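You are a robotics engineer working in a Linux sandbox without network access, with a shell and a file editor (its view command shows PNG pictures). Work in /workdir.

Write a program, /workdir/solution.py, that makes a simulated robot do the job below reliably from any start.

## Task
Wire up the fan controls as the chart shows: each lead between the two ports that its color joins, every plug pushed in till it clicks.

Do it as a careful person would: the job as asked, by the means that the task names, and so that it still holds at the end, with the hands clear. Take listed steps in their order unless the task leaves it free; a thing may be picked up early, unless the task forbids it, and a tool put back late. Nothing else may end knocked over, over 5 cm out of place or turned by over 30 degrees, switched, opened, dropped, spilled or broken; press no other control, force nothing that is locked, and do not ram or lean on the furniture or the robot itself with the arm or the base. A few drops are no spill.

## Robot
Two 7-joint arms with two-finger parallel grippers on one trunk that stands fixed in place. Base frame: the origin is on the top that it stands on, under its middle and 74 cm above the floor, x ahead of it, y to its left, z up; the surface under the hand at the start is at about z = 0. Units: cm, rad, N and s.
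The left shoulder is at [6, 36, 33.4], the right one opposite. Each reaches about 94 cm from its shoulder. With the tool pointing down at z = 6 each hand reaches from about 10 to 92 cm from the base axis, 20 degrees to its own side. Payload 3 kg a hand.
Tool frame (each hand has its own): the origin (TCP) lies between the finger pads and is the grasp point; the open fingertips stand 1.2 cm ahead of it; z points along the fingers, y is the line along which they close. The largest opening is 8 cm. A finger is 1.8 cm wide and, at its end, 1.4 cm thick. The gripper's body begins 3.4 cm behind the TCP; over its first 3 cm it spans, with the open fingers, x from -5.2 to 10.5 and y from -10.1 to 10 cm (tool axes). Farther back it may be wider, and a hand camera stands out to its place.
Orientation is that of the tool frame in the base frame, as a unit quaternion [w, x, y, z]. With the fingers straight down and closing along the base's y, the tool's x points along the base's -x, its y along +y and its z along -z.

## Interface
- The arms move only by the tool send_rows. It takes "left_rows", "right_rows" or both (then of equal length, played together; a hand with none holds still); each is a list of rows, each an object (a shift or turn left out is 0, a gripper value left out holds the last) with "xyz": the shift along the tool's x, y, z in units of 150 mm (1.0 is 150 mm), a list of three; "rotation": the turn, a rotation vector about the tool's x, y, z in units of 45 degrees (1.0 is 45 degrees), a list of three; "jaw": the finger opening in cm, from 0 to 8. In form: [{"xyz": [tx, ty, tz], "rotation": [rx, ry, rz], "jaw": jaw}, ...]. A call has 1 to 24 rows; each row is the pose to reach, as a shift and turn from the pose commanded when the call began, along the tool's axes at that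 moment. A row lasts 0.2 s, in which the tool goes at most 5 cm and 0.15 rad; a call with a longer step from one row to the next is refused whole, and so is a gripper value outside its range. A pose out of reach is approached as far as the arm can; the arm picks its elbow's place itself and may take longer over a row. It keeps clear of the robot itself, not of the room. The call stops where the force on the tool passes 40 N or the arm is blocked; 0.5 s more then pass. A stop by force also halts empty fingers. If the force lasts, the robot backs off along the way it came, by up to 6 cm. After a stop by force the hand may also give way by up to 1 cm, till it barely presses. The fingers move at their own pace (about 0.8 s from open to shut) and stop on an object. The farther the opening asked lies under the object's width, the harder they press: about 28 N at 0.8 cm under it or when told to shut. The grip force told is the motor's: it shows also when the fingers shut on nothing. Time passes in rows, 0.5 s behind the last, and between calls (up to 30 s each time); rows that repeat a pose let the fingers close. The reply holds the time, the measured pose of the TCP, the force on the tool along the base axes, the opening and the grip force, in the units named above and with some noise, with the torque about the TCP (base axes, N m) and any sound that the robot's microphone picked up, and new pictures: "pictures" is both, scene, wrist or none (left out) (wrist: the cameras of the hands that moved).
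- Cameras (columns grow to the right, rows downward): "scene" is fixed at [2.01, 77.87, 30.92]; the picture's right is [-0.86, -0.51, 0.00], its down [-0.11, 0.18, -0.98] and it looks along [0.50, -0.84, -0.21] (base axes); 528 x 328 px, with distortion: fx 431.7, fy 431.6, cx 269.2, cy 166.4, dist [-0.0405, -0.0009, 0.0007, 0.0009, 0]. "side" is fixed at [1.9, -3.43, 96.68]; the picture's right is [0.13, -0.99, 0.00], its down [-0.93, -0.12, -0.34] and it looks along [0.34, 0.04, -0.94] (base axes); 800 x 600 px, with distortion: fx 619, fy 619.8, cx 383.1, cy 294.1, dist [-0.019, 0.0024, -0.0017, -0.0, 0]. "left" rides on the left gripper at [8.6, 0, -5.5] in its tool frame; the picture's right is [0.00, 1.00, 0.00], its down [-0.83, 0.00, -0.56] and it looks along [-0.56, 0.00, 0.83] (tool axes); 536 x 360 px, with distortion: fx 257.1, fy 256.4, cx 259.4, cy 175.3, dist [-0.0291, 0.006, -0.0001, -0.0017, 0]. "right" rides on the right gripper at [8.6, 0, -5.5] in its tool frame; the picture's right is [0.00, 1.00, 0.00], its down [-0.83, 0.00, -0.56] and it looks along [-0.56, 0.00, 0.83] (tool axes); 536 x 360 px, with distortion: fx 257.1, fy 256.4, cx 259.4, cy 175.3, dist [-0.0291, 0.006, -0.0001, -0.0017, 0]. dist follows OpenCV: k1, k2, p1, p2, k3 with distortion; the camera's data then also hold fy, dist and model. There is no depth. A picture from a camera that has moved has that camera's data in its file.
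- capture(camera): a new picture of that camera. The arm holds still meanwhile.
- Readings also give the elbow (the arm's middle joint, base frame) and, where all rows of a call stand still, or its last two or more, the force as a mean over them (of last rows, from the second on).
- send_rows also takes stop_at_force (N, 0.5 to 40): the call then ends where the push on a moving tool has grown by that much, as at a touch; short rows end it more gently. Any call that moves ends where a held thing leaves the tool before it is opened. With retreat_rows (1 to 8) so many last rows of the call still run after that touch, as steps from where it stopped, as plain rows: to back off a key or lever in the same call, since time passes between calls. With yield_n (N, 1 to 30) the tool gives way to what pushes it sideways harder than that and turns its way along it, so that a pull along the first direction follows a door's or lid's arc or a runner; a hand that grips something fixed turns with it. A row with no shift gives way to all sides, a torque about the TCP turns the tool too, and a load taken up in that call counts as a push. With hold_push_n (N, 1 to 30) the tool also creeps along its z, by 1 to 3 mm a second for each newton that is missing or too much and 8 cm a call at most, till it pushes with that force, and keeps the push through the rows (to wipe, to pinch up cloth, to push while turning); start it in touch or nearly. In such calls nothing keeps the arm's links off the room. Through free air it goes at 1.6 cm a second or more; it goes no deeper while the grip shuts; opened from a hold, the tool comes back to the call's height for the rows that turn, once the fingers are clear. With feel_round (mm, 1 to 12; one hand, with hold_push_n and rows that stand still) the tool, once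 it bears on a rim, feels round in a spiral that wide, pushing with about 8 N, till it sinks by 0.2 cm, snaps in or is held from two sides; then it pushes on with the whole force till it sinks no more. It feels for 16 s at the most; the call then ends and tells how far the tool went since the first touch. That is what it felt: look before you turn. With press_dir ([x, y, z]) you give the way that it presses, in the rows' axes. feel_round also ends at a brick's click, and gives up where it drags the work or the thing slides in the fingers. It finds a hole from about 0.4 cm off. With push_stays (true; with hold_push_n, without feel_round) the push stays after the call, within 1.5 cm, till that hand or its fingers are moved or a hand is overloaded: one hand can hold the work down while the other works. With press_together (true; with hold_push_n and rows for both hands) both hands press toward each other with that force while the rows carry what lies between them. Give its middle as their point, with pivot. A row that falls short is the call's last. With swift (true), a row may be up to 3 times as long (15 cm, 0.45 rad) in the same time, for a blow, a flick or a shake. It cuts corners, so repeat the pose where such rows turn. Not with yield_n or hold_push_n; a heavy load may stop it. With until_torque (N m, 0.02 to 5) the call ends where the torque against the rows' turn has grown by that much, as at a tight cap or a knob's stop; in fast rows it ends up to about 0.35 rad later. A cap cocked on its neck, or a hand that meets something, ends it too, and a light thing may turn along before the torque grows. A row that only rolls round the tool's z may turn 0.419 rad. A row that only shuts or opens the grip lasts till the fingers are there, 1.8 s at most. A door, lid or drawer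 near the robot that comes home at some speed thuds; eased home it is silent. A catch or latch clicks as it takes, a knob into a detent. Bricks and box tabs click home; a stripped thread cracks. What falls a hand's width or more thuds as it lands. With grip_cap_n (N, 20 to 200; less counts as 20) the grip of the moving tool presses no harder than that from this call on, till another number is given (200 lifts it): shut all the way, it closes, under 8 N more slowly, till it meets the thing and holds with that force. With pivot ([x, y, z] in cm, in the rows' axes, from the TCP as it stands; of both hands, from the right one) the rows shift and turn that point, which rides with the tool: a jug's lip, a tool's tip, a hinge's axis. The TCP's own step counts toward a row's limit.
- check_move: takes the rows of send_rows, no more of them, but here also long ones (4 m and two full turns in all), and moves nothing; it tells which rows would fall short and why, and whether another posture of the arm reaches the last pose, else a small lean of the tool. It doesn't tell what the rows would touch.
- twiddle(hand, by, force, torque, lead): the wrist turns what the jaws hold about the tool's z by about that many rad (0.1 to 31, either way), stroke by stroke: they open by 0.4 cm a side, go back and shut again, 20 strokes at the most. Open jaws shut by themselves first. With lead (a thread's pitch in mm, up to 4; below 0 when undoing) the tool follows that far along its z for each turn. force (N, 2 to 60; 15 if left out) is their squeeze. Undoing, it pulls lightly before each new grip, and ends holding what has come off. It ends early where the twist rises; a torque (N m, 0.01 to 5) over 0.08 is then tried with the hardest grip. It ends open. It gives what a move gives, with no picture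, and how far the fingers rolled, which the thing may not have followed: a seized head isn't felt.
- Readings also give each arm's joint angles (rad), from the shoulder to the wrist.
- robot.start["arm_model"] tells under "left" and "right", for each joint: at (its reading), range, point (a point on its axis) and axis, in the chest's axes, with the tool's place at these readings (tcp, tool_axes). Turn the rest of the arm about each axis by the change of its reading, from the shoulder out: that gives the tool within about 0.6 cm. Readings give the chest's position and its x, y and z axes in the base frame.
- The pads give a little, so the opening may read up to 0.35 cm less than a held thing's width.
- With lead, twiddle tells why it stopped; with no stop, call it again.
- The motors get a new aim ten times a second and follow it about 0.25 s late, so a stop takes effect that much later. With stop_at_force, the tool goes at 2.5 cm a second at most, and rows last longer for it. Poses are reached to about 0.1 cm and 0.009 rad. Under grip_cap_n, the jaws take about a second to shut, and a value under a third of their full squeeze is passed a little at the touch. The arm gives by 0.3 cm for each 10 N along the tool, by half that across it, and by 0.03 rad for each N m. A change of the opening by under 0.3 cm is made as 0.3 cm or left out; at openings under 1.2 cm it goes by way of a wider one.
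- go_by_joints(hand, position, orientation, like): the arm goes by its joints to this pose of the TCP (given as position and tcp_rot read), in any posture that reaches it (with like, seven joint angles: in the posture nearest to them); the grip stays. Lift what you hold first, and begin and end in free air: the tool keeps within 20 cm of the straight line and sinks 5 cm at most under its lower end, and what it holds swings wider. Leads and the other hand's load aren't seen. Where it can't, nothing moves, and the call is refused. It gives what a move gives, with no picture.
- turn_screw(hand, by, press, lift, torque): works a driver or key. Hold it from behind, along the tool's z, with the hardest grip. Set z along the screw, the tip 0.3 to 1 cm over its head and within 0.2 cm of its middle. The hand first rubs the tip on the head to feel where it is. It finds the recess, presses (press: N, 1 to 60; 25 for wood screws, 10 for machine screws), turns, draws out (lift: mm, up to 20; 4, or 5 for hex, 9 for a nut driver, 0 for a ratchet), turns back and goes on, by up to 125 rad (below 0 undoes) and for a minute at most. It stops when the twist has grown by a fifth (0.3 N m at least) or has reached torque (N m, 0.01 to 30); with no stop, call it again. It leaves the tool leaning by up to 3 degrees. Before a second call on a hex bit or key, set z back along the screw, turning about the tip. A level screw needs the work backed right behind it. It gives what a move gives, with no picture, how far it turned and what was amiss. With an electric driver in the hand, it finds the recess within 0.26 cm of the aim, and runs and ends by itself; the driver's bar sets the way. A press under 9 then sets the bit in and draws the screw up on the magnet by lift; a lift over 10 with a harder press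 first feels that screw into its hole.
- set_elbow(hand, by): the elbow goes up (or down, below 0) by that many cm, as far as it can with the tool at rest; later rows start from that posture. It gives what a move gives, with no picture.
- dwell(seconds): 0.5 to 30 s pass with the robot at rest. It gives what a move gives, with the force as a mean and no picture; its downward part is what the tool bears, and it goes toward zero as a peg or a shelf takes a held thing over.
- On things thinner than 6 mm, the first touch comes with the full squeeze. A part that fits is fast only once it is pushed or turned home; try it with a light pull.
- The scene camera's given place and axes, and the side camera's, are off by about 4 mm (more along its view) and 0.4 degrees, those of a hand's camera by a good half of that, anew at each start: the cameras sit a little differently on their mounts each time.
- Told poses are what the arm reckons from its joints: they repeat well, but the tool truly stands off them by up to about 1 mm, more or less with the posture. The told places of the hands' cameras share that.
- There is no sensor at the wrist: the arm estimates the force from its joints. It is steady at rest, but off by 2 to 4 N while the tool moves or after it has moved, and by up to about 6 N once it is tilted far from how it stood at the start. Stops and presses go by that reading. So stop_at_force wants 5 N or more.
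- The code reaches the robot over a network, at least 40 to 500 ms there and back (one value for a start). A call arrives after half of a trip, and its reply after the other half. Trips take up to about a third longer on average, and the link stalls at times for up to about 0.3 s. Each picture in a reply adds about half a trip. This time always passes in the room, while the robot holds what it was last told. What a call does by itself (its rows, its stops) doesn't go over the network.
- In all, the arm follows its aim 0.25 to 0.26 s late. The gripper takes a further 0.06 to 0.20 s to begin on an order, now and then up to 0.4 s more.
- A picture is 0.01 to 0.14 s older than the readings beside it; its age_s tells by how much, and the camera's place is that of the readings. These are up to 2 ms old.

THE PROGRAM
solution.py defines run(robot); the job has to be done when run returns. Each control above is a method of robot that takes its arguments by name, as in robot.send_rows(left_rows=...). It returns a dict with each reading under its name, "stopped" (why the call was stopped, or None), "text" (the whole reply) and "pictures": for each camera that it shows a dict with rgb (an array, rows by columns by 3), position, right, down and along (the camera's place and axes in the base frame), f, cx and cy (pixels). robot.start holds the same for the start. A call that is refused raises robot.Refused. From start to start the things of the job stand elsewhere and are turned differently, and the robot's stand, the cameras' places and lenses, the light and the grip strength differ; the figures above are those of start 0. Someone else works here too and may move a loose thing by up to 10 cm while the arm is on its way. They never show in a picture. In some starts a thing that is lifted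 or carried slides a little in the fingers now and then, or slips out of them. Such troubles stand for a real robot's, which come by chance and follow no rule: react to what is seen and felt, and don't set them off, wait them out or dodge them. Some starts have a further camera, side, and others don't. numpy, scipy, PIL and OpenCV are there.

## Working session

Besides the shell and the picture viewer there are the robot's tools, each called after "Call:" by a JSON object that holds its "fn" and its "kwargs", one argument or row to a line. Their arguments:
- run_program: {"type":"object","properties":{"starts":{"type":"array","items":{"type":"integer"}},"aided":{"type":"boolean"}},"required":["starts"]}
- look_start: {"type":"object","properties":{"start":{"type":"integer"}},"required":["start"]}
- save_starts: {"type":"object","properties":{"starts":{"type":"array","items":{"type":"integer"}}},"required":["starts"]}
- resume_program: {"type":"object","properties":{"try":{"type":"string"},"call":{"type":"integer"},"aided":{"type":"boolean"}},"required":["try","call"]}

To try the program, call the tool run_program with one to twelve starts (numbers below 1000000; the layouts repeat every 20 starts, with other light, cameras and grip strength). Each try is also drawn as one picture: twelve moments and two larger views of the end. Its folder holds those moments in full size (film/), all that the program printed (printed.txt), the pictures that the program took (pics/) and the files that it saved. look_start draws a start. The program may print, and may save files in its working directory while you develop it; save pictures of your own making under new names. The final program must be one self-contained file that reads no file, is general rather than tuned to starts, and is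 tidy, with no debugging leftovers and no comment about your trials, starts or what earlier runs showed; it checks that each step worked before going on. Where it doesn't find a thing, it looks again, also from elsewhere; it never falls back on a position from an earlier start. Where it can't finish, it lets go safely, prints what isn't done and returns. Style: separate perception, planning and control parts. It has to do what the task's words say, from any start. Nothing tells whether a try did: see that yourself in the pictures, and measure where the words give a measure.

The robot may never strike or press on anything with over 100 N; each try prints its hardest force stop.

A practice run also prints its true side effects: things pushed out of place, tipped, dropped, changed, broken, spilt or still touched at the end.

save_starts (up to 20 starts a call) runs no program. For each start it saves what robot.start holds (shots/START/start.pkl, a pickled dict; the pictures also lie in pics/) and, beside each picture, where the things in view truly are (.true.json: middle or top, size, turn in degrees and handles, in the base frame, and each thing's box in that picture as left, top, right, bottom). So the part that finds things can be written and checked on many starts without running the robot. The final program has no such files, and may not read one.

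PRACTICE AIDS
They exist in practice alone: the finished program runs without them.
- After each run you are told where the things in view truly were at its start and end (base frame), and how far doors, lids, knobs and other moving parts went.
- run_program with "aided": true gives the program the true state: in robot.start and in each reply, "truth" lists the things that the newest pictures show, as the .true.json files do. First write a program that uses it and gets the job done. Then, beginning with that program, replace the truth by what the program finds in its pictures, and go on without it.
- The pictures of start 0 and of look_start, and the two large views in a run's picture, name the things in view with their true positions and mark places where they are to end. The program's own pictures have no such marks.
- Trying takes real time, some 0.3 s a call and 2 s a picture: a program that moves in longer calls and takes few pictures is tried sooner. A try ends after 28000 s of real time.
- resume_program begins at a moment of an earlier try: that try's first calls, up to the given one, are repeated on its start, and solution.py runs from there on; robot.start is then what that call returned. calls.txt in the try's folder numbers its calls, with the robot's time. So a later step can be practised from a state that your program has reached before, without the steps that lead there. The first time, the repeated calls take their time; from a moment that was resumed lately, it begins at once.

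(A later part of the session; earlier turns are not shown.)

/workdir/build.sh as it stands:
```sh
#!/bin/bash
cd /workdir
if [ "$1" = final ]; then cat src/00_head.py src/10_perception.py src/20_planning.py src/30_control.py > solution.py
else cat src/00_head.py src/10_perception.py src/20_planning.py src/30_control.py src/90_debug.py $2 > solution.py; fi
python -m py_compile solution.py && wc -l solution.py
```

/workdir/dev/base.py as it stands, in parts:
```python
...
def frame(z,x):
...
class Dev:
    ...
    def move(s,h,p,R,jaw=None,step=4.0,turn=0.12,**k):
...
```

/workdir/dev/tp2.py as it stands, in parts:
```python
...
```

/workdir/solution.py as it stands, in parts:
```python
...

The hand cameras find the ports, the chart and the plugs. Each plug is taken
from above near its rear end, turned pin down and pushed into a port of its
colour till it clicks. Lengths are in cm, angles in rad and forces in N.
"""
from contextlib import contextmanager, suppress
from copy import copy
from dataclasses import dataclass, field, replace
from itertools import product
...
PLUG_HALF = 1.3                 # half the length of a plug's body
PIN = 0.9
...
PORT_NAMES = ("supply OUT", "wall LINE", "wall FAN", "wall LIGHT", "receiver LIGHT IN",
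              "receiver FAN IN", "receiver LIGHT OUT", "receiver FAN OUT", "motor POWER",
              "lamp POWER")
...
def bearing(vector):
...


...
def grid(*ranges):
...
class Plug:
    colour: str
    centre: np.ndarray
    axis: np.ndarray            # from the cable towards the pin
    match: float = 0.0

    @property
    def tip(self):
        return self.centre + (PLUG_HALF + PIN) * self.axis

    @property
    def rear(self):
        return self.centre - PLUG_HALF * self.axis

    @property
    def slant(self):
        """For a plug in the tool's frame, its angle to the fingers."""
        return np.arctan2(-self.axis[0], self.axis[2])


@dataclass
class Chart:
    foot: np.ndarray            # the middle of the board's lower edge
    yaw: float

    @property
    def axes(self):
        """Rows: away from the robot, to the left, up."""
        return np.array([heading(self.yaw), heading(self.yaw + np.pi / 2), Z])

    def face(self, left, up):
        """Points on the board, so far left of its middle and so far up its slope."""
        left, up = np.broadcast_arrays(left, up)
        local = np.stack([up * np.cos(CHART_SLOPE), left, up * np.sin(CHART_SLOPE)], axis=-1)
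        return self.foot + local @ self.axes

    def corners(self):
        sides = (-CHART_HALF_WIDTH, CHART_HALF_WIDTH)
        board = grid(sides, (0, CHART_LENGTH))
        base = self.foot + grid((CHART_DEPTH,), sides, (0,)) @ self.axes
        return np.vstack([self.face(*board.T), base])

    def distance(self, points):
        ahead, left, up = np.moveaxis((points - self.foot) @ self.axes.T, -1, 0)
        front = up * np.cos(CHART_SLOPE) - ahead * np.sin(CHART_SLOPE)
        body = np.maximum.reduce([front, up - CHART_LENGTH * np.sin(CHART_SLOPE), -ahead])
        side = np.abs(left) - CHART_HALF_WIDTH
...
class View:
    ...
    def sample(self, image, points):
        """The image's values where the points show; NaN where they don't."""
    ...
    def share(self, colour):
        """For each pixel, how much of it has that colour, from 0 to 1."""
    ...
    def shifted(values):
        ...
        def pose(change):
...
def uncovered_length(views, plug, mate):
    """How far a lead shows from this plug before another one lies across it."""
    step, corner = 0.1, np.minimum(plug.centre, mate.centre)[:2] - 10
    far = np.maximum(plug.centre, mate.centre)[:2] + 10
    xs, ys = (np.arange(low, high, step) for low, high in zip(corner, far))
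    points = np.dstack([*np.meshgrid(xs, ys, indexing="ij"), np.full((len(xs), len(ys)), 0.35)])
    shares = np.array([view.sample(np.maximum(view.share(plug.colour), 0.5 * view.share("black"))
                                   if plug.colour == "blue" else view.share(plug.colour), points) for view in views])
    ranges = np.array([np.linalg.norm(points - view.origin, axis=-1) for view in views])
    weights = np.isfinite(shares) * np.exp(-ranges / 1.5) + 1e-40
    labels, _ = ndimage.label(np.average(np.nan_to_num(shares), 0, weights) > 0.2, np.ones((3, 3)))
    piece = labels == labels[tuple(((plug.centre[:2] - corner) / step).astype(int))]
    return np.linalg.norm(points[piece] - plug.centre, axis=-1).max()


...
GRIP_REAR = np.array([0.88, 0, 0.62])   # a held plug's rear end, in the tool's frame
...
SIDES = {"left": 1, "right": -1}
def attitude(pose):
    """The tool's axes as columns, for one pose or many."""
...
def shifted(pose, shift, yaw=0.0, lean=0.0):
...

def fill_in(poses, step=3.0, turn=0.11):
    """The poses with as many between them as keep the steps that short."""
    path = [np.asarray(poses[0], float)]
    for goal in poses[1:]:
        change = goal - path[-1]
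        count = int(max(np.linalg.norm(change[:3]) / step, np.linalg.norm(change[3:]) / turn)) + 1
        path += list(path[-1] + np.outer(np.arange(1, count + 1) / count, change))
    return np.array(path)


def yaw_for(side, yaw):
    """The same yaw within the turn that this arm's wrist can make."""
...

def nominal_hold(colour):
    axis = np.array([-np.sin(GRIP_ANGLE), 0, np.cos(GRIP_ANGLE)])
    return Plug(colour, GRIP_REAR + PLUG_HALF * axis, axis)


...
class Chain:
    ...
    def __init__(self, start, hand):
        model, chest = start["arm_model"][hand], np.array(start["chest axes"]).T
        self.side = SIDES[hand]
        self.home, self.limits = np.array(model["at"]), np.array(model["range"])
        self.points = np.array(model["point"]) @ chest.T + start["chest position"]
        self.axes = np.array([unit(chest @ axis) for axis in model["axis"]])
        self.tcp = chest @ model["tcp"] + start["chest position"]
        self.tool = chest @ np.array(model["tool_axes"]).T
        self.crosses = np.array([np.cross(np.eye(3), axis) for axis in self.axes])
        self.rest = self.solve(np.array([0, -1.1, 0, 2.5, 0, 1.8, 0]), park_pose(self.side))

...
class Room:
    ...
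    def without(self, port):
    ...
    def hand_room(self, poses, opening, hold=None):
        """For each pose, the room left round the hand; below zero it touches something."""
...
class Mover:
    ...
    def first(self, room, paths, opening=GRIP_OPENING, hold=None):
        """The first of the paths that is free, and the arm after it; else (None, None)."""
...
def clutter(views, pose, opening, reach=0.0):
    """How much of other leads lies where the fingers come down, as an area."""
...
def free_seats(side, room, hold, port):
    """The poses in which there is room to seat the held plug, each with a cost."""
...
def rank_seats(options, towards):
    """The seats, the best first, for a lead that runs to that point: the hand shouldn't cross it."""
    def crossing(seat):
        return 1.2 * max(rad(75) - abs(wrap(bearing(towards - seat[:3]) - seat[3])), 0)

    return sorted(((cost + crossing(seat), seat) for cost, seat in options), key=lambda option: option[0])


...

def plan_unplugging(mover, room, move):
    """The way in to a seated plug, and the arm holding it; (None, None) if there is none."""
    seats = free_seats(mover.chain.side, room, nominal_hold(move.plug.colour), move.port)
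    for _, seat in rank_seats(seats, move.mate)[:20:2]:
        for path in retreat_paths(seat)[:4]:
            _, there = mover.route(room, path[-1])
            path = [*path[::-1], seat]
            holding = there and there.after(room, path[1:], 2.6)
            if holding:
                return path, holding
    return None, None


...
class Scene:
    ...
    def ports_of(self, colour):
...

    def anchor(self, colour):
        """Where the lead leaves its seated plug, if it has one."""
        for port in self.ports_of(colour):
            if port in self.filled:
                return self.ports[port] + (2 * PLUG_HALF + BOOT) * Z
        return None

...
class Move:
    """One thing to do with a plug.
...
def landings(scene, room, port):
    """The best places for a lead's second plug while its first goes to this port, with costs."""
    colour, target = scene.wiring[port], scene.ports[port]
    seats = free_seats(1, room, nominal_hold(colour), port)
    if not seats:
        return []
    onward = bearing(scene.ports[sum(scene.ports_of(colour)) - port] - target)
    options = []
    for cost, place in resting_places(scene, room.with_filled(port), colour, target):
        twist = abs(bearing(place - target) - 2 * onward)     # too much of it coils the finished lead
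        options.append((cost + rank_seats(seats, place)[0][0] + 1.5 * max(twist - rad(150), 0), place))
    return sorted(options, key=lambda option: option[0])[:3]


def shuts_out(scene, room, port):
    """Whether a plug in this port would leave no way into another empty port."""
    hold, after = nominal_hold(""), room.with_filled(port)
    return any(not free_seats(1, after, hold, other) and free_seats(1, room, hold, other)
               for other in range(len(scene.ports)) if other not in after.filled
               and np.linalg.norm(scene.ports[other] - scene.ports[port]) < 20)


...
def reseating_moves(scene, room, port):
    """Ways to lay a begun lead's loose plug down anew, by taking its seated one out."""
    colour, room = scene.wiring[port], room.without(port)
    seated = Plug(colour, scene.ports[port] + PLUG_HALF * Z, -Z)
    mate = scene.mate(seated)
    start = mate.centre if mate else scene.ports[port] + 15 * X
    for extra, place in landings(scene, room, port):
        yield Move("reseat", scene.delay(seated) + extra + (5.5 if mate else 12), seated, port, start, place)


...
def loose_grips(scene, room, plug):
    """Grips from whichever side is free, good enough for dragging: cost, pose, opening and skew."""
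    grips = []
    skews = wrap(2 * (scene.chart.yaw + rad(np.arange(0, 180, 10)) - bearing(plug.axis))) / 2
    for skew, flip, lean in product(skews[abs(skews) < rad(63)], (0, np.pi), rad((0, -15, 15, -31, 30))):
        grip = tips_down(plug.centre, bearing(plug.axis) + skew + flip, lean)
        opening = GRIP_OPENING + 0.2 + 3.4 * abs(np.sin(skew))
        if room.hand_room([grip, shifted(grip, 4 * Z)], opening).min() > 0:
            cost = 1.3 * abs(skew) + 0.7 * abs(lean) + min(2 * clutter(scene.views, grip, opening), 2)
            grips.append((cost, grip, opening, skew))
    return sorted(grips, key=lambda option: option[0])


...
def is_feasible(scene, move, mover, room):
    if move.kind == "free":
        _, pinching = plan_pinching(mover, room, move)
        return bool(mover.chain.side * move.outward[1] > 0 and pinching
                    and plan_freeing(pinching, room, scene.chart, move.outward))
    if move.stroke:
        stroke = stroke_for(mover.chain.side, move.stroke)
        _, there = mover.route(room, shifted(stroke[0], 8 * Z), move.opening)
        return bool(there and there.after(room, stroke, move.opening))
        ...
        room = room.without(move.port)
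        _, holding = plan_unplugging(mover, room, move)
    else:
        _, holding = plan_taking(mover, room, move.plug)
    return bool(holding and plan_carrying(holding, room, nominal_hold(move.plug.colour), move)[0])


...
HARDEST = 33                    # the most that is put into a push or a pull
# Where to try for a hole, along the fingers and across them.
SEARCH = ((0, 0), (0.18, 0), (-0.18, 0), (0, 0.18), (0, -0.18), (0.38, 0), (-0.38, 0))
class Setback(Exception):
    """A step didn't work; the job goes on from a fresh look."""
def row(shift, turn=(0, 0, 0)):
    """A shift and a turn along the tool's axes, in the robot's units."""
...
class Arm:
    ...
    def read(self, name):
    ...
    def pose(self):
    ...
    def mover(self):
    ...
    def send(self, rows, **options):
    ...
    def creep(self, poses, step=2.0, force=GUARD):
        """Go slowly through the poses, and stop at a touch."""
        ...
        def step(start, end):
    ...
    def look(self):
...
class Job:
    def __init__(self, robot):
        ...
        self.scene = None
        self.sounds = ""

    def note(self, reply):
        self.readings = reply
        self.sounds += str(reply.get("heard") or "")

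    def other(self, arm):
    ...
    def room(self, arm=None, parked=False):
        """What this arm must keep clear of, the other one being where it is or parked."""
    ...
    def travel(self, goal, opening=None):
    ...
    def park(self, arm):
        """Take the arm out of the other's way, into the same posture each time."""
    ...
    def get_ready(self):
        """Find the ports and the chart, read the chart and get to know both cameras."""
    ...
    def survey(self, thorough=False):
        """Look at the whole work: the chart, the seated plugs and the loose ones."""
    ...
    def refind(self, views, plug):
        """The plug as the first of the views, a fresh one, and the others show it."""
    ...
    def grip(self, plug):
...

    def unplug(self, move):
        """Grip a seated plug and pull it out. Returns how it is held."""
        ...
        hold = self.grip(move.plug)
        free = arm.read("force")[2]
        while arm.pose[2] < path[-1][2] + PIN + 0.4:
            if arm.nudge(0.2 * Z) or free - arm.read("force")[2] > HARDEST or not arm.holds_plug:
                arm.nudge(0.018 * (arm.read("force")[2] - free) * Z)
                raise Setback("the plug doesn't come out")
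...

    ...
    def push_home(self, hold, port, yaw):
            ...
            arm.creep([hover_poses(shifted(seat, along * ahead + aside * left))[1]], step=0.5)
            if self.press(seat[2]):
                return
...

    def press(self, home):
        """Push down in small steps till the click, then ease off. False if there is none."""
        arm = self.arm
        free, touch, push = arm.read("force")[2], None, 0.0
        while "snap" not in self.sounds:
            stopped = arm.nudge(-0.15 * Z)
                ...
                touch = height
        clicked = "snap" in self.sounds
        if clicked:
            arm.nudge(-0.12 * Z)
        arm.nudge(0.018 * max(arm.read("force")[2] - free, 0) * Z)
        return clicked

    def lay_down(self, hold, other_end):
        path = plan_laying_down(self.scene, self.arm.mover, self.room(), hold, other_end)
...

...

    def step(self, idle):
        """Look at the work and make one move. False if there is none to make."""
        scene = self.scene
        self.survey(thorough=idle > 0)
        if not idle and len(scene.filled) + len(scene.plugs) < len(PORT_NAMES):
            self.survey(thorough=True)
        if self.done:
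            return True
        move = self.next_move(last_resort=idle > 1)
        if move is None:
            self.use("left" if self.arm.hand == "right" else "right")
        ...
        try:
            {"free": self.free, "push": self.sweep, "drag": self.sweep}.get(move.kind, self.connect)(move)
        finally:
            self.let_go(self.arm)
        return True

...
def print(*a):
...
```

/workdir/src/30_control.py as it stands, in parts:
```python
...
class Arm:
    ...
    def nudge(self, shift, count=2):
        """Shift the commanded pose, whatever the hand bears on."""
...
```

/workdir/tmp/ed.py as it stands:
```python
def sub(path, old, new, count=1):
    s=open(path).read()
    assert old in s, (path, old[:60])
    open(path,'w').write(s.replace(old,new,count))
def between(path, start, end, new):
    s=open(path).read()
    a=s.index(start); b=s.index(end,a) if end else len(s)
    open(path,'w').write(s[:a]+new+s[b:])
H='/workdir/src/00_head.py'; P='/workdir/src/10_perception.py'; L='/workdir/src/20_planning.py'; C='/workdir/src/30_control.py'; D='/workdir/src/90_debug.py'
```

Call:
{"fn": "resume_program", "kwargs": {
  "try": "027_start50",
  "call": 487,
  "aided": true
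}}

```text
start 50: the program ran to its end; ended at 1318 s after 31 calls; force stops 0; side effects: none; picture: runs/028_start50/film.png
truly, at the start (base frame, cm): blue lead middle [32.4, -4.4, 0.3]; blue plug middle [33.2, 13.8, 0.6], turned 177.0 degrees; blue plug middle [31.8, -22.5, 0.6], turned -2.0 degrees; green lead middle [38.6, 0.1, 0.3]; green plug middle [38.1, 18.3, 0.6], turned -179.0 degrees; green plug middle [39.3, -18.0, 0.6], turned 2.0 degrees; red lead middle [42.5, -4.0, 0.3]; red plug middle [42.6, 14.2, 0.6], turned 179.0 degrees; red plug middle [42.6, -22.2, 0.6], turned 1.0 degrees; yellow lead middle [50.1, -15.2, 0.4]; yellow plug middle [45.0, 1.9, 0.6], turned -174.0 degrees; yellow plug middle [54.9, -32.4, 0.6], turned 4.0 degrees; black lead middle [51.5, -5.8, 0.3]; black plug middle [50.8, 12.0, 0.6], turned -164.0 degrees; black plug middle [46.7, -23.0, 0.6], turned -16.0 degrees; wiring chart middle [64.0, -3.8, 13.3], turned -90.0 degrees
truly, at the end (base frame, cm): blue lead middle [20.2, -3.1, 7.4]; blue plug middle [26.0, 2.5, 4.8], turned -150.0 degrees; blue plug middle [26.0, -5.5, 4.8], turned -42.0 degrees; green lead middle [32.8, -20.3, 7.2]; green plug middle [26.0, -15.5, 4.8], turned 174.0 degrees; green plug middle [38.8, -31.5, 4.7], turned 9.0 degrees; red lead middle [21.5, 18.4, 11.7]; red plug middle [26.1, 21.5, 4.8], turned -153.0 degrees; red plug middle [26.0, 12.5, 4.7], turned 0.0 degrees; yellow lead middle [21.0, -26.3, 6.4]; yellow plug middle [26.0, -29.5, 4.7], turned -157.0 degrees; yellow plug middle [26.0, -20.5, 4.7], turned 122.0 degrees; black lead middle [19.2, -2.2, 5.9]; black plug middle [25.3, 9.2, 4.1], turned -65.0 degrees; black plug middle [26.0, -10.5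, 4.8], turned -15.0 degrees
held [([25.9, 7.5, 4.8], 2)]
opened [([25.9, 7.5, 4.8], 1)]
left [([25.9, 7.5, 4.8], 1)]
later [([25.9, 7.5, 4.8], 1)]
pull pop 24.89/-0 7.02/1 5.34/-0 5.32/-1 5.33/-11 5.41/-18 5.87/-8 6.15/-1 6.33/-2 6.51/-2 6.74/-3
[29] Not plugged in: wall FAN
real 63 s, cpu 2 s
```

```bash
cd /workdir; for f in runs/02[3-7]_start*/dbg.txt; do echo -n "$(echo $f | cut -d/ -f2):$(grep -c 'heard.*snap' $f)-$(grep -c 'heard.*pop' $f) "; done; echo; grep -n "heard [a-z]" runs/025_start29/dbg.txt | grep -v "heard snap stopped" | cut -c1-120; grep -h -o "heard [a-z, ]* stopped" runs/02[2-7]_start*/dbg.txt | sort | uniq -c; sed -n 112,116p runs/025_start29/dbg.txt | cut -c1-200
```

```text
023_start0:2-0 024_start1:3-1 025_start22:10-0 025_start23:10-0 025_start25:10-0 025_start26:10-0 025_start27:10-0 025_start29:12-2 025_start31:10-0 025_start32:10-0 025_start36:10-0 025_start37:10-0 025_start38:11-1 025_start39:0-0 026_start29:0-0 027_start40:10-0 027_start41:11-1 027_start42:10-0 027_start44:10-0 027_start48:10-0 027_start49:10-0 027_start50:10-0 027_start51:10-0 027_start53:10-0 027_start54:10-0 027_start55:10-0 027_start59:10-0 
106:[403]    heard pop, thud stopped 
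113:[419]    heard pop stopped 
      4 heard pop stopped
      1 heard pop, thud stopped
    335 heard snap stopped
      1 heard thud stopped
[411] MOVE cpu 3.9 right cost -1.9 green [ 38.78 -26.6    4.7 ] yaw -180 dip 90 m 0.00 -> port 9 reseat end [41.34 -2.23  0.65] mate [ 34.95 -26.86   4.09]
[419]    heard pop stopped 
[431]    hole None
[433]    hold [-0.31 -0.04  0.95] th 72 m 0.74 prior [-0.42  0.94] 68 w 1.19 yl [-10.  68.] true [-0.33  0.03  0.98] tilt 1
[446]    heard snap stopped 
```

```bash
cd /workdir; cp -r src tmp/src_v20; cd tmp; cat > e2.py <<'E'
from ed import *
sub(C,'''        self.sounds = ""

    def note(self, reply):
        self.readings = reply
        self.sounds += str(reply.get("heard") or "")
''','''        self.latched = 0        # the plugs heard to click in, less those heard to come loose

    def note(self, reply):
        heard = str(reply.get("heard") or "")
        self.readings = reply
        self.latched += heard.count("snap") - heard.count("pop")
''')
between(C,'    def unplug(self, move):','        free = arm.read("force")[2]\n        while arm.pose[2] <','''    def grip_seated(self, port, towards):
        """Grip the plug in this port, whose lead runs towards that point. Returns how it is held."""
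        plug = self.scene.seated_plug(port)
        path, _ = plan_unplugging(self.arm.mover, self.room().without(port), port, towards)
        if path is None:
            raise Setback("the seated plug is out of reach")
        self.travel(path[0], 2.6)
        self.arm.creep(path[1:], step=1.0)
        return self.grip(plug)

    def unplug(self, move):
        """Pull a seated plug out. Returns how it is held."""
        arm = self.arm
        hold = self.grip_seated(move.port, move.mate)
''')
sub(C,'''        free = arm.read("force")[2]
        while arm.pose[2] < path[-1][2] + PIN + 0.4:''','''        free, out = arm.read("force")[2], arm.pose[2] + PIN + 0.4
        while arm.pose[2] < out:''')
sub(C,'''        self.sounds = ""
        arm.creep([shifted(seat, 5 * Z)])
''','''        latched = self.latched
        arm.creep([shifted(seat, 5 * Z)])
''')
sub(C,'if self.press(seat[2]):','if self.latched > latched or self.press(seat[2]):')
sub(C,'''        free, touch, push = arm.read("force")[2], None, 0.0
        while "snap" not in self.sounds:''','''        free, touch, latched = arm.read("force")[2], None, self.latched
        while self.latched <= latched:''')
sub(C,'clicked = "snap" in self.sounds','clicked = self.latched > latched')
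sub(C,'''    def lay_down(self, hold, other_end):''','''    def press_again(self):
        """If a plug was heard to come loose but all are in their ports, press them till one clicks."""
        for port in sorted(self.scene.filled):
            if self.latched < len(PORT_NAMES):
                with suppress(Setback):
                    self.grip_seated(port, self.scene.ports[self.scene.partner(port)])
                    self.press(self.arm.pose[2] - 0.3)
                self.park(self.arm)

    def lay_down(self, hold, other_end):''')
between(C,'    def step(self, idle):','        move = self.next_move','''    def step(self, idle):
        """Look at the work and make one move. False if there is none to make."""
        scene = self.scene
        self.survey(thorough=idle > 0)
        if not idle and len(scene.filled) + len(scene.plugs) < len(PORT_NAMES):
            self.survey(thorough=True)
        if not self.empty_ports:
            self.press_again()
            return self.done
''')
between(C,'    @property\n    def done(self):',None,'''    @property
    def empty_ports(self):
        filled = self.scene.filled if self.scene else ()
        return [name for port, name in enumerate(PORT_NAMES) if port not in filled]

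    @property
    def done(self):
        return not self.empty_ports and self.latched >= len(PORT_NAMES)

    def work(self):
        """Make move after move, till a last look finds the job done or no move is left."""
        self.get_ready()
        idle = 0
        for _ in range(MOST_MOVES):
            checking = self.done
            try:
                idle = 0 if self.step(idle) else idle + 1
            except (Setback, self.robot.Refused, ValueError) as setback:
                print(f"Trying again: {setback}")
            if idle > 3 or (checking and self.done):
                return


def run(robot):
    job = Job(robot)
    try:
        job.work()
    except Exception as problem:        # whatever it is, the hands must still let go
        print(f"Stopped: {problem}")
    for arm in (job.arm, job.other(job.arm)):
        try:
            job.park(arm)
        except (Setback, robot.Refused) as problem:
            print(f"The {arm.hand} arm isn't parked: {problem}")
    if job.empty_ports:
        print("Not plugged in: " + ", ".join(job.empty_ports))
    elif not job.done:
        print("All plugs are in their ports, but one was heard to come loose and didn't click again.")
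    else:
        print("All five leads are plugged in.")
''')
sub(C,'''# Where to try for a hole''','''MOST_MOVES = 40
# Where to try for a hole''')
sub(L,'''def plan_unplugging(mover, room, move):''','''def plan_unplugging(mover, room, port, towards):''')
sub(L,'''    seats = free_seats(mover.chain.side, room, nominal_hold(move.plug.colour), move.port)
    for _, seat in rank_seats(seats, move.mate)[:20:2]:''','''    seats = free_seats(mover.chain.side, room, nominal_hold(), port)
    for _, seat in rank_seats(seats, towards)[:20:2]:''')
sub(L,'_, holding = plan_unplugging(mover, room, move)','_, holding = plan_unplugging(mover, room, move.port, move.mate)')
sub(L,'''def nominal_hold(colour):
''','''def nominal_hold():
    """A plug as the fingers are meant to hold it, in the tool's frame."""
''')
sub(L,'return Plug(colour, GRIP_REAR + PLUG_HALF * axis, axis)','return Plug("", GRIP_REAR + PLUG_HALF * axis, axis)')
sub(L,'nominal_hold(colour), port)','nominal_hold(), port)')
sub(L,'nominal_hold("")','nominal_hold()')
sub(L,'nominal_hold(move.plug.colour), move)','nominal_hold(), move)')
sub(L,'''    def anchor(self, colour):''','''    def partner(self, port):
        return next(other for other in self.ports_of(self.wiring[port]) if other != port)

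    def seated_plug(self, port):
        return Plug(self.wiring[port], self.ports[port] + PLUG_HALF * Z, -Z)

    def anchor(self, colour):''')
sub(L,'scene.ports[sum(scene.ports_of(colour)) - port]','scene.ports[scene.partner(port)]')
sub(L,'''    colour, room = scene.wiring[port], room.without(port)
    seated = Plug(colour, scene.ports[port] + PLUG_HALF * Z, -Z)
''','''    seated, room = scene.seated_plug(port), room.without(port)
''')
E
python e2.py; cd ..; ./build.sh final; python -m pyflakes solution.py 2>&1 | head; awk 'length>110' solution.py | wc -l; awk 'length>110 {print FNR": "length}' solution.py | tr '\n' ' '; python - <<'E'
import ast,re
s=open('/workdir/solution.py').read(); t=ast.parse(s)
names=[n.name for n in ast.walk(t) if isinstance(n,(ast.FunctionDef,ast.ClassDef))]+[x.id for n in t.body if isinstance(n,ast.Assign) for x in ast.walk(n.targets[0]) if isinstance(x,ast.Name)]+[a.name for n in t.body if isinstance(n,(ast.Import,ast.ImportFrom)) for a in n.names]
print('unused',[n for n in names if len(re.findall(r'\b'+n+r'\b',s))<2])
E
awk 'length>110 {print FNR": "$0}' solution.py
```

```text
2043 solution.py
python3.13: No module named pyflakes
13
641: 117 816: 116 1002: 111 1057: 112 1332: 114 1349: 113 1355: 114 1416: 115 1432: 112 1505: 111 1609: 118 1666: 113 1905: 111 unused ['numpy']
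641:                                    if plug.colour == "blue" else view.share(plug.colour), points) for view in views])
816:     grid((-0.75, 0.75), np.linspace(-10.1, 10.1, 9), (-3.4,), (0.25,)), grid((-3.8,), (-2, 0, 2), (-4.65,), (0.4,)),
1002:         rooms = np.min([room.hand_room(seats + np.append(lift * Z, (0, 0)), 1.3) for lift in (0, 1.6)], axis=0)
1057:     for back, aside, turn in ((0, 0, 0), (7, 0, 0), (4, 0, 50), (4, 0, -50), (3, 6, 0), (3, -6, 0), (-4, 0, 0)):
1332:     best = [sorted(options, key=lambda option: option[0])[:count] for options, count in ((grips, 6), (places, 3))]
1349:     spots = [spot for spot in lead[::3] if all(np.linalg.norm(spot - each.centre) > 3.5 for each in scene.plugs)]
1355:             cost = 0.15 * abs((corner - spot) @ outward - 4) + 0.2 * opening + 0.01 * abs(turn) + 0.05 * abs(lean)
1416:         lifts = [[shifted(mover.pose, 6 * Z), shifted(mover.pose, 14 * Z + 5 * heading(mover.pose[3]), lean=-0.6)]]
1432:         path = [shifted(mover.pose, np.clip(14 - mover.pose[2], 0, 6) * Z), above, shifted(down, 2.5 * Z), down]
1505:         yaw = SIDES[hand] * yaw_for(SIDES[hand], move.stroke[0][3] if move.stroke else bearing(move.plug.axis))
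1609:             shift, turn = (end - start)[:3] @ attitude(start), Rotation.from_matrix(attitude(start).T @ attitude(end))
1666:         hand = [np.append(tcp + tool @ point, 7) for point in ((0, -6, -5), (0, 6, -5), (6, 0, -6), (0, 0, -22))]
1905:         shift = (self.refind([arm.look()] + self.scene.views, move.plug).centre - move.plug.centre) * (1, 1, 0)
```

```bash
cd /workdir/tmp; cat > e3.py <<'E'
from ed import *
sub(P,'''    shares = np.array([view.sample(np.maximum(view.share(plug.colour), 0.5 * view.share("black"))
                                   if plug.colour == "blue" else view.share(plug.colour), points) for view in views])
''','''    dark = 0.5 * (plug.colour == "blue")        # a thin blue lead can look black
    shares = np.array([view.sample(np.maximum(view.share(plug.colour), dark * view.share("black")), points)
                       for view in views])
''')
sub(L,'''(-3.4,), (0.25,)), grid((-3.8,)''','''(-3.4,), (0.25,)),
    grid((-3.8,)''')
sub(L,'''        rooms = np.min([room.hand_room(seats + np.append(lift * Z, (0, 0)), 1.3) for lift in (0, 1.6)], axis=0)
''','''        rooms = np.minimum(room.hand_room(seats, 1.3), room.hand_room(shifted(seats, 1.6 * Z), 1.3))
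''')
sub(L,'''    for back, aside, turn in ((0, 0, 0), (7, 0, 0), (4, 0, 50), (4, 0, -50), (3, 6, 0), (3, -6, 0), (-4, 0, 0)):
''','''    dodges = ((0, 0, 0), (7, 0, 0), (4, 0, 50), (4, 0, -50), (3, 6, 0), (3, -6, 0), (-4, 0, 0))
    for back, aside, turn in dodges:
''')
sub(L,'''    best = [sorted(options, key=lambda option: option[0])[:count] for options, count in ((grips, 6), (places, 3))]
    for (cost, grip, opening, skew), (extra, place) in product(*best):
''','''    for (cost, grip, opening, skew), (extra, place) in product(grips[:6], by_cost(places)[:3]):
''')
sub(L,'''def fill_in(poses''','''def by_cost(options):
    """The options, each a tuple that begins with its cost, the cheapest first."""
    return sorted(options, key=lambda option: option[0])


def fill_in(poses''')
sub(L,'return sorted(((cost + crossing(seat), seat) for cost, seat in options), key=lambda option: option[0])','return by_cost((cost + crossing(seat), seat) for cost, seat in options)')
sub(L,'return sorted(options, key=lambda option: option[0])[:3]','return by_cost(options)[:3]')
sub(L,'return sorted(grips, key=lambda option: option[0])','return by_cost(grips)')
sub(L,'''    spots = [spot for spot in lead[::3] if all(np''','''    spots = [spot for spot in lead[::3]
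             if all(np''')
sub(L,'''            cost = 0.15 * abs((corner - spot) @ outward - 4) + 0.2 * opening + 0.01 * abs(turn) + 0.05 * abs(lean)
            yield Move("free", cost + 6 * clutter(scene.views, grip, opening), plug,
                       stroke=[grip], opening=opening, outward=outward)
''','''            cost = (0.15 * abs((corner - spot) @ outward - 4) + 0.2 * opening + 0.01 * abs(turn)
                    + 0.05 * abs(lean) + 6 * clutter(scene.views, grip, opening))
            yield Move("free", cost, plug, stroke=[grip], opening=opening, outward=outward)
''')
sub(L,'''        lifts = [[shifted(mover.pose, 6 * Z), shifted(''','''        lifts = [[shifted(mover.pose, 6 * Z),
                  shifted(''')
sub(L,'''        path = [shifted(mover.pose, np.clip(14 - mover.pose[2], 0, 6) * Z), above, shifted(down, 2.5 * Z), down]
''','''        lifted = shifted(mover.pose, np.clip(14 - mover.pose[2], 0, 6) * Z)
        path = [lifted, above, shifted(down, 2.5 * Z), down]
''')
sub(L,'''        yaw = SIDES[hand] * yaw_for(SIDES[hand], move.stroke[0][3] if move.stroke else bearing(move.plug.axis))
''','''        side = SIDES[hand]
        yaw = side * yaw_for(side, move.stroke[0][3] if move.stroke else bearing(move.plug.axis))
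''')
sub(C,'''            shift, turn = (end - start)[:3] @ attitude(start), Rotation.from_matrix(attitude(start).T @ attitude(end))
            stopped = self.send([row(part * shift, part * turn.as_rotvec()) for part in (0.5, 1)])
''','''            shift = (end - start)[:3] @ attitude(start)
            turn = Rotation.from_matrix(attitude(start).T @ attitude(end)).as_rotvec()
            stopped = self.send([row(part * shift, part * turn) for part in (0.5, 1)])
''')
sub(C,'''        hand = [np.append(tcp + tool @ point, 7) for point in''','''        hand = [np.append(tcp + tool @ point, 7)
                for point in''')
sub(C,'''        shift = (self.refind([arm.look()] + self.scene.views, move.plug).centre - move.plug.centre) * (1, 1, 0)
''','''        plug = self.refind([arm.look()] + self.scene.views, move.plug)
        shift = (plug.centre - move.plug.centre) * (1, 1, 0)
''')
sub(C,'''MOST_MOVES = 40
''','''EASE = 0.018                    # how far to back off, for each newton, to take most of a load away
MOST_MOVES = 40
''')
sub(C,'0.018 * (arm','EASE * (arm'); sub(C,'0.018 * max(','EASE * max(')
sub(C,'''        try:
            {"free": self.free, "push": self.sweep, "drag": self.sweep}.get(move.kind, self.connect)(move)
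''','''        actions = {"seat": self.connect, "reseat": self.connect, "push": self.sweep, "drag": self.sweep,
                   "free": self.free}
        try:
            actions[move.kind](move)
''')
sub(H,'''The hand cameras find the ports, the chart and the plugs. Each plug is taken
from above near its rear end, turned pin down and pushed into a port of its
colour till it clicks. Lengths''','''The hand cameras find the ports, the chart and the plugs. Each plug is taken
from above near its rear end, turned pin down and pushed into a port of its
colour till it clicks. A plug that can't be taken where it lies is first pushed
or dragged clear, and a lead caught in the chart's fold is slid out while the
other hand holds the chart. The work is looked at anew after every move.

Lengths''')
E
python e3.py; cd ..; ./build.sh final; awk 'length>110' solution.py | wc -l; cd dev; python tp2.py 027_start41 38 163 385 557; python tp2.py 027_start50 379 394; cd ..; sed -n '/^class Job/,/def get_ready/p' solution.py | head -20; grep -n -i "start\b\|trial\|debug\|truth\|open(" solution.py | grep "#\|\"\"\"\|truth\|open(" 
```

```text
2064 solution.py
0
027_start41 38 [] 13.4s right seat 4.7 yellow [39.8 23.5] 93 port 8 end [ 45.7 -10.1]
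027_start41 163 [7, 8, 9] 8.6s right drag -4.5 green [35.5 -2.2] 66 by [6.2 0. ] yl [62.  0.] op 2.5
027_start41 385 [0, 1, 3, 4, 6, 7, 8, 9] 0.7s right free 16.0 black [49.1  8.2] 100 by [0. 0.] yl [-18.  -7.] op 7.1
027_start41 557 [0, 1, 2, 3, 4, 6, 7, 8, 9] 0.9s left reseat -0.0 black [26.  12.6] -180 port 2 end [44.2 -3.8]
027_start50 379 [0, 1, 3, 4, 6, 7, 8, 9] 2.6s right push 6.8 black [ 46.6 -23. ] -111 by [-2.7  1. ] yl [339.   0.] op 0.0
027_start50 394 [0, 1, 3, 4, 6, 7, 8, 9] 2.8s left drag 10.6 black [ 43.9 -22. ] -120 by [-3.  3.] yl [-120.    0.] op 2.3
class Job:
    def __init__(self, robot):
        self.robot, self.readings = robot, robot.start
        self.arms = {hand: Arm(self, hand) for hand in SIDES}
        self.arm = self.arms["left"]
        self.cameras = [np.append(picture["position"], 5) for name, picture
                        in robot.start["pictures"].items() if name not in SIDES]
        self.scene = None
        self.latched = 0        # the plugs heard to click in, less those heard to come loose

    def note(self, reply):
        heard = str(reply.get("heard") or "")
        self.readings = reply
        self.latched += heard.count("snap") - heard.count("pop")

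    def other(self, arm):
        return next(each for each in self.arms.values() if each is not arm)

    def room(self, arm=None, parked=False):
        """What this arm must keep clear of, the other one being where it is or parked."""
```

```bash
cd /workdir/dev; python mkresume.py 027_start50:456 > ../tmp/resume.py; cd ..; cat >> tmp/resume.py <<'E'
_ready0 = Job.get_ready
def _ready2(j):
    keep = dict(j.robot.dwell(seconds=0.5))
    _ready0(j); j.note(keep); j.arm = arm = j.arms["right"]; j.scene.filled.add(2); j.latched = 10
    z = arm.pose[2]
    while j.latched == 10: arm.nudge(0.1 * Z)
    builtins.print("popped at", arm.pose[2] - z)
    arm.nudge((z + 0.4 - arm.pose[2]) * Z); builtins.print("left at", arm.pose[2] - z, j.latched)
Job.get_ready = _ready2
E
./build.sh x tmp/resume.py
```

```text
2188 solution.py027_start50 456
```

Call:
{"fn": "resume_program", "kwargs": {
  "try": "027_start50",
  "call": 487,
  "aided": true
}}

```text
start 50: the program ran to its end; ended at 1441 s after 91 calls; force stops 0; side effects: none; picture: runs/029_start50/film.png
truly, at the start (base frame, cm): blue lead middle [32.4, -4.4, 0.3]; blue plug middle [33.2, 13.8, 0.6], turned 177.0 degrees; blue plug middle [31.8, -22.5, 0.6], turned -2.0 degrees; green lead middle [38.6, 0.1, 0.3]; green plug middle [38.1, 18.3, 0.6], turned -179.0 degrees; green plug middle [39.3, -18.0, 0.6], turned 2.0 degrees; red lead middle [42.5, -4.0, 0.3]; red plug middle [42.6, 14.2, 0.6], turned 179.0 degrees; red plug middle [42.6, -22.2, 0.6], turned 1.0 degrees; yellow lead middle [50.1, -15.2, 0.4]; yellow plug middle [45.0, 1.9, 0.6], turned -174.0 degrees; yellow plug middle [54.9, -32.4, 0.6], turned 4.0 degrees; black lead middle [51.5, -5.8, 0.3]; black plug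 middle [50.8, 12.0, 0.6], turned -164.0 degrees; black plug middle [46.7, -23.0, 0.6], turned -16.0 degrees; wiring chart middle [64.0, -3.8, 13.3], turned -90.0 degrees
truly, at the end (base frame, cm): blue lead middle [20.0, -2.8, 9.6]; blue plug middle [26.0, 2.5, 4.8], turned -150.0 degrees; blue plug middle [26.0, -5.5, 4.8], turned -42.0 degrees; green lead middle [32.8, -20.3, 7.2]; green plug middle [26.0, -15.5, 4.8], turned 174.0 degrees; green plug middle [38.8, -31.5, 4.7], turned 9.0 degrees; red lead middle [21.4, 18.5, 11.6]; red plug middle [26.1, 21.5, 4.7], turned -153.0 degrees; red plug middle [26.0, 12.5, 4.7], turned 0.0 degrees; yellow lead middle [21.0, -26.3, 6.4]; yellow plug middle [26.0, -29.5, 4.7], turned -157.0 degrees; yellow plug middle [26.0, -20.5, 4.7], turned 122.0 degrees; black lead middle [21.5, -1.1, 11.0]; black plug middle [25.9, 7.5, 4.8], turned -133.0 degrees; black plug middle [26.0, -10.5, 4.8], turned -15.0 degrees
popped at 0.8099999999999996
left at 0.54 9
[89] All five leads are plugged in.
real 176 s, cpu 2 s
```

```bash
cd /workdir; cut -c1-210 runs/029_start50/dbg.txt | head -40
```

```text
[1] RESUMED 027_start50 456
[10]    heard pop stopped 
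[21] SURVEY right t=1282 cpu 0.6 filled [0, 1, 2, 3, 4, 5, 6, 7, 8, 9] chart [54.5 -3.7] 0.1 views [17, 19, 21]
[21]     seated: [('blu', [26.0, 2.5, 4.8], 1), ('blu', [26.0, -5.5, 4.8], 2), ('gre', [26.0, -15.5, 4.8], 0), ('gre', [38.8, -31.5, 4.7], 0), ('red', [26.1, 21.5, 4.8], 3), ('red', [26.0, 12.5, 4.7], 0), ('yel
[34]    press False at [26.89 21.58] grip 35.9: 0.30/5 0.29/8 0.29/13 0.30/16 0.30/22 0.30/24 0.29/27 0.28/33 0.29/16
[56]    press False at [27.17 12.56] grip 35.9: 0.29/8 0.29/12 0.29/18 0.29/21 0.27/27 0.19/29 0.10/29 -0.04/30 -0.19/30 -0.29/30 -0.56/27 -0.57/32 -0.57/35 -0.56/16
[71]    heard snap stopped 
[73]    press True at [26.86  7.54] grip 36.3: 0.29/3 0.26/8 0.17/9 0.15/12 0.12/16 -0.04/16 -0.21/17 -0.33/17 -0.33/7
[85] SURVEY right t=1433 cpu 0.3 filled [0, 1, 2, 3, 4, 5, 6, 7, 8, 9] chart [54.44 -3.7 ] -0.0 views [81, 83, 85]
[85]     seated: [('red', [26.1, 21.5, 4.7], 2), ('bla', [25.9, 7.5, 4.8], 2)]
[89] PRINT All five leads are plugged in.
[89] END [('blu', [26.0, 2.5, 4.8]), ('blu', [26.0, -5.5, 4.8]), ('gre', [26.0, -15.5, 4.8]), ('gre', [38.8, -31.5, 4.7]), ('red', [26.1, 21.5, 4.7]), ('red', [26.0, 12.5, 4.7]), ('yel', [26.0, -29.5, 4.7]), ('
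```

```bash
cd /workdir; ./build.sh final; grep -c "development only\|_RES\|dbg" solution.py; cp solution.py tmp/final_v21.py
```

```text
2064 solution.py
0
```

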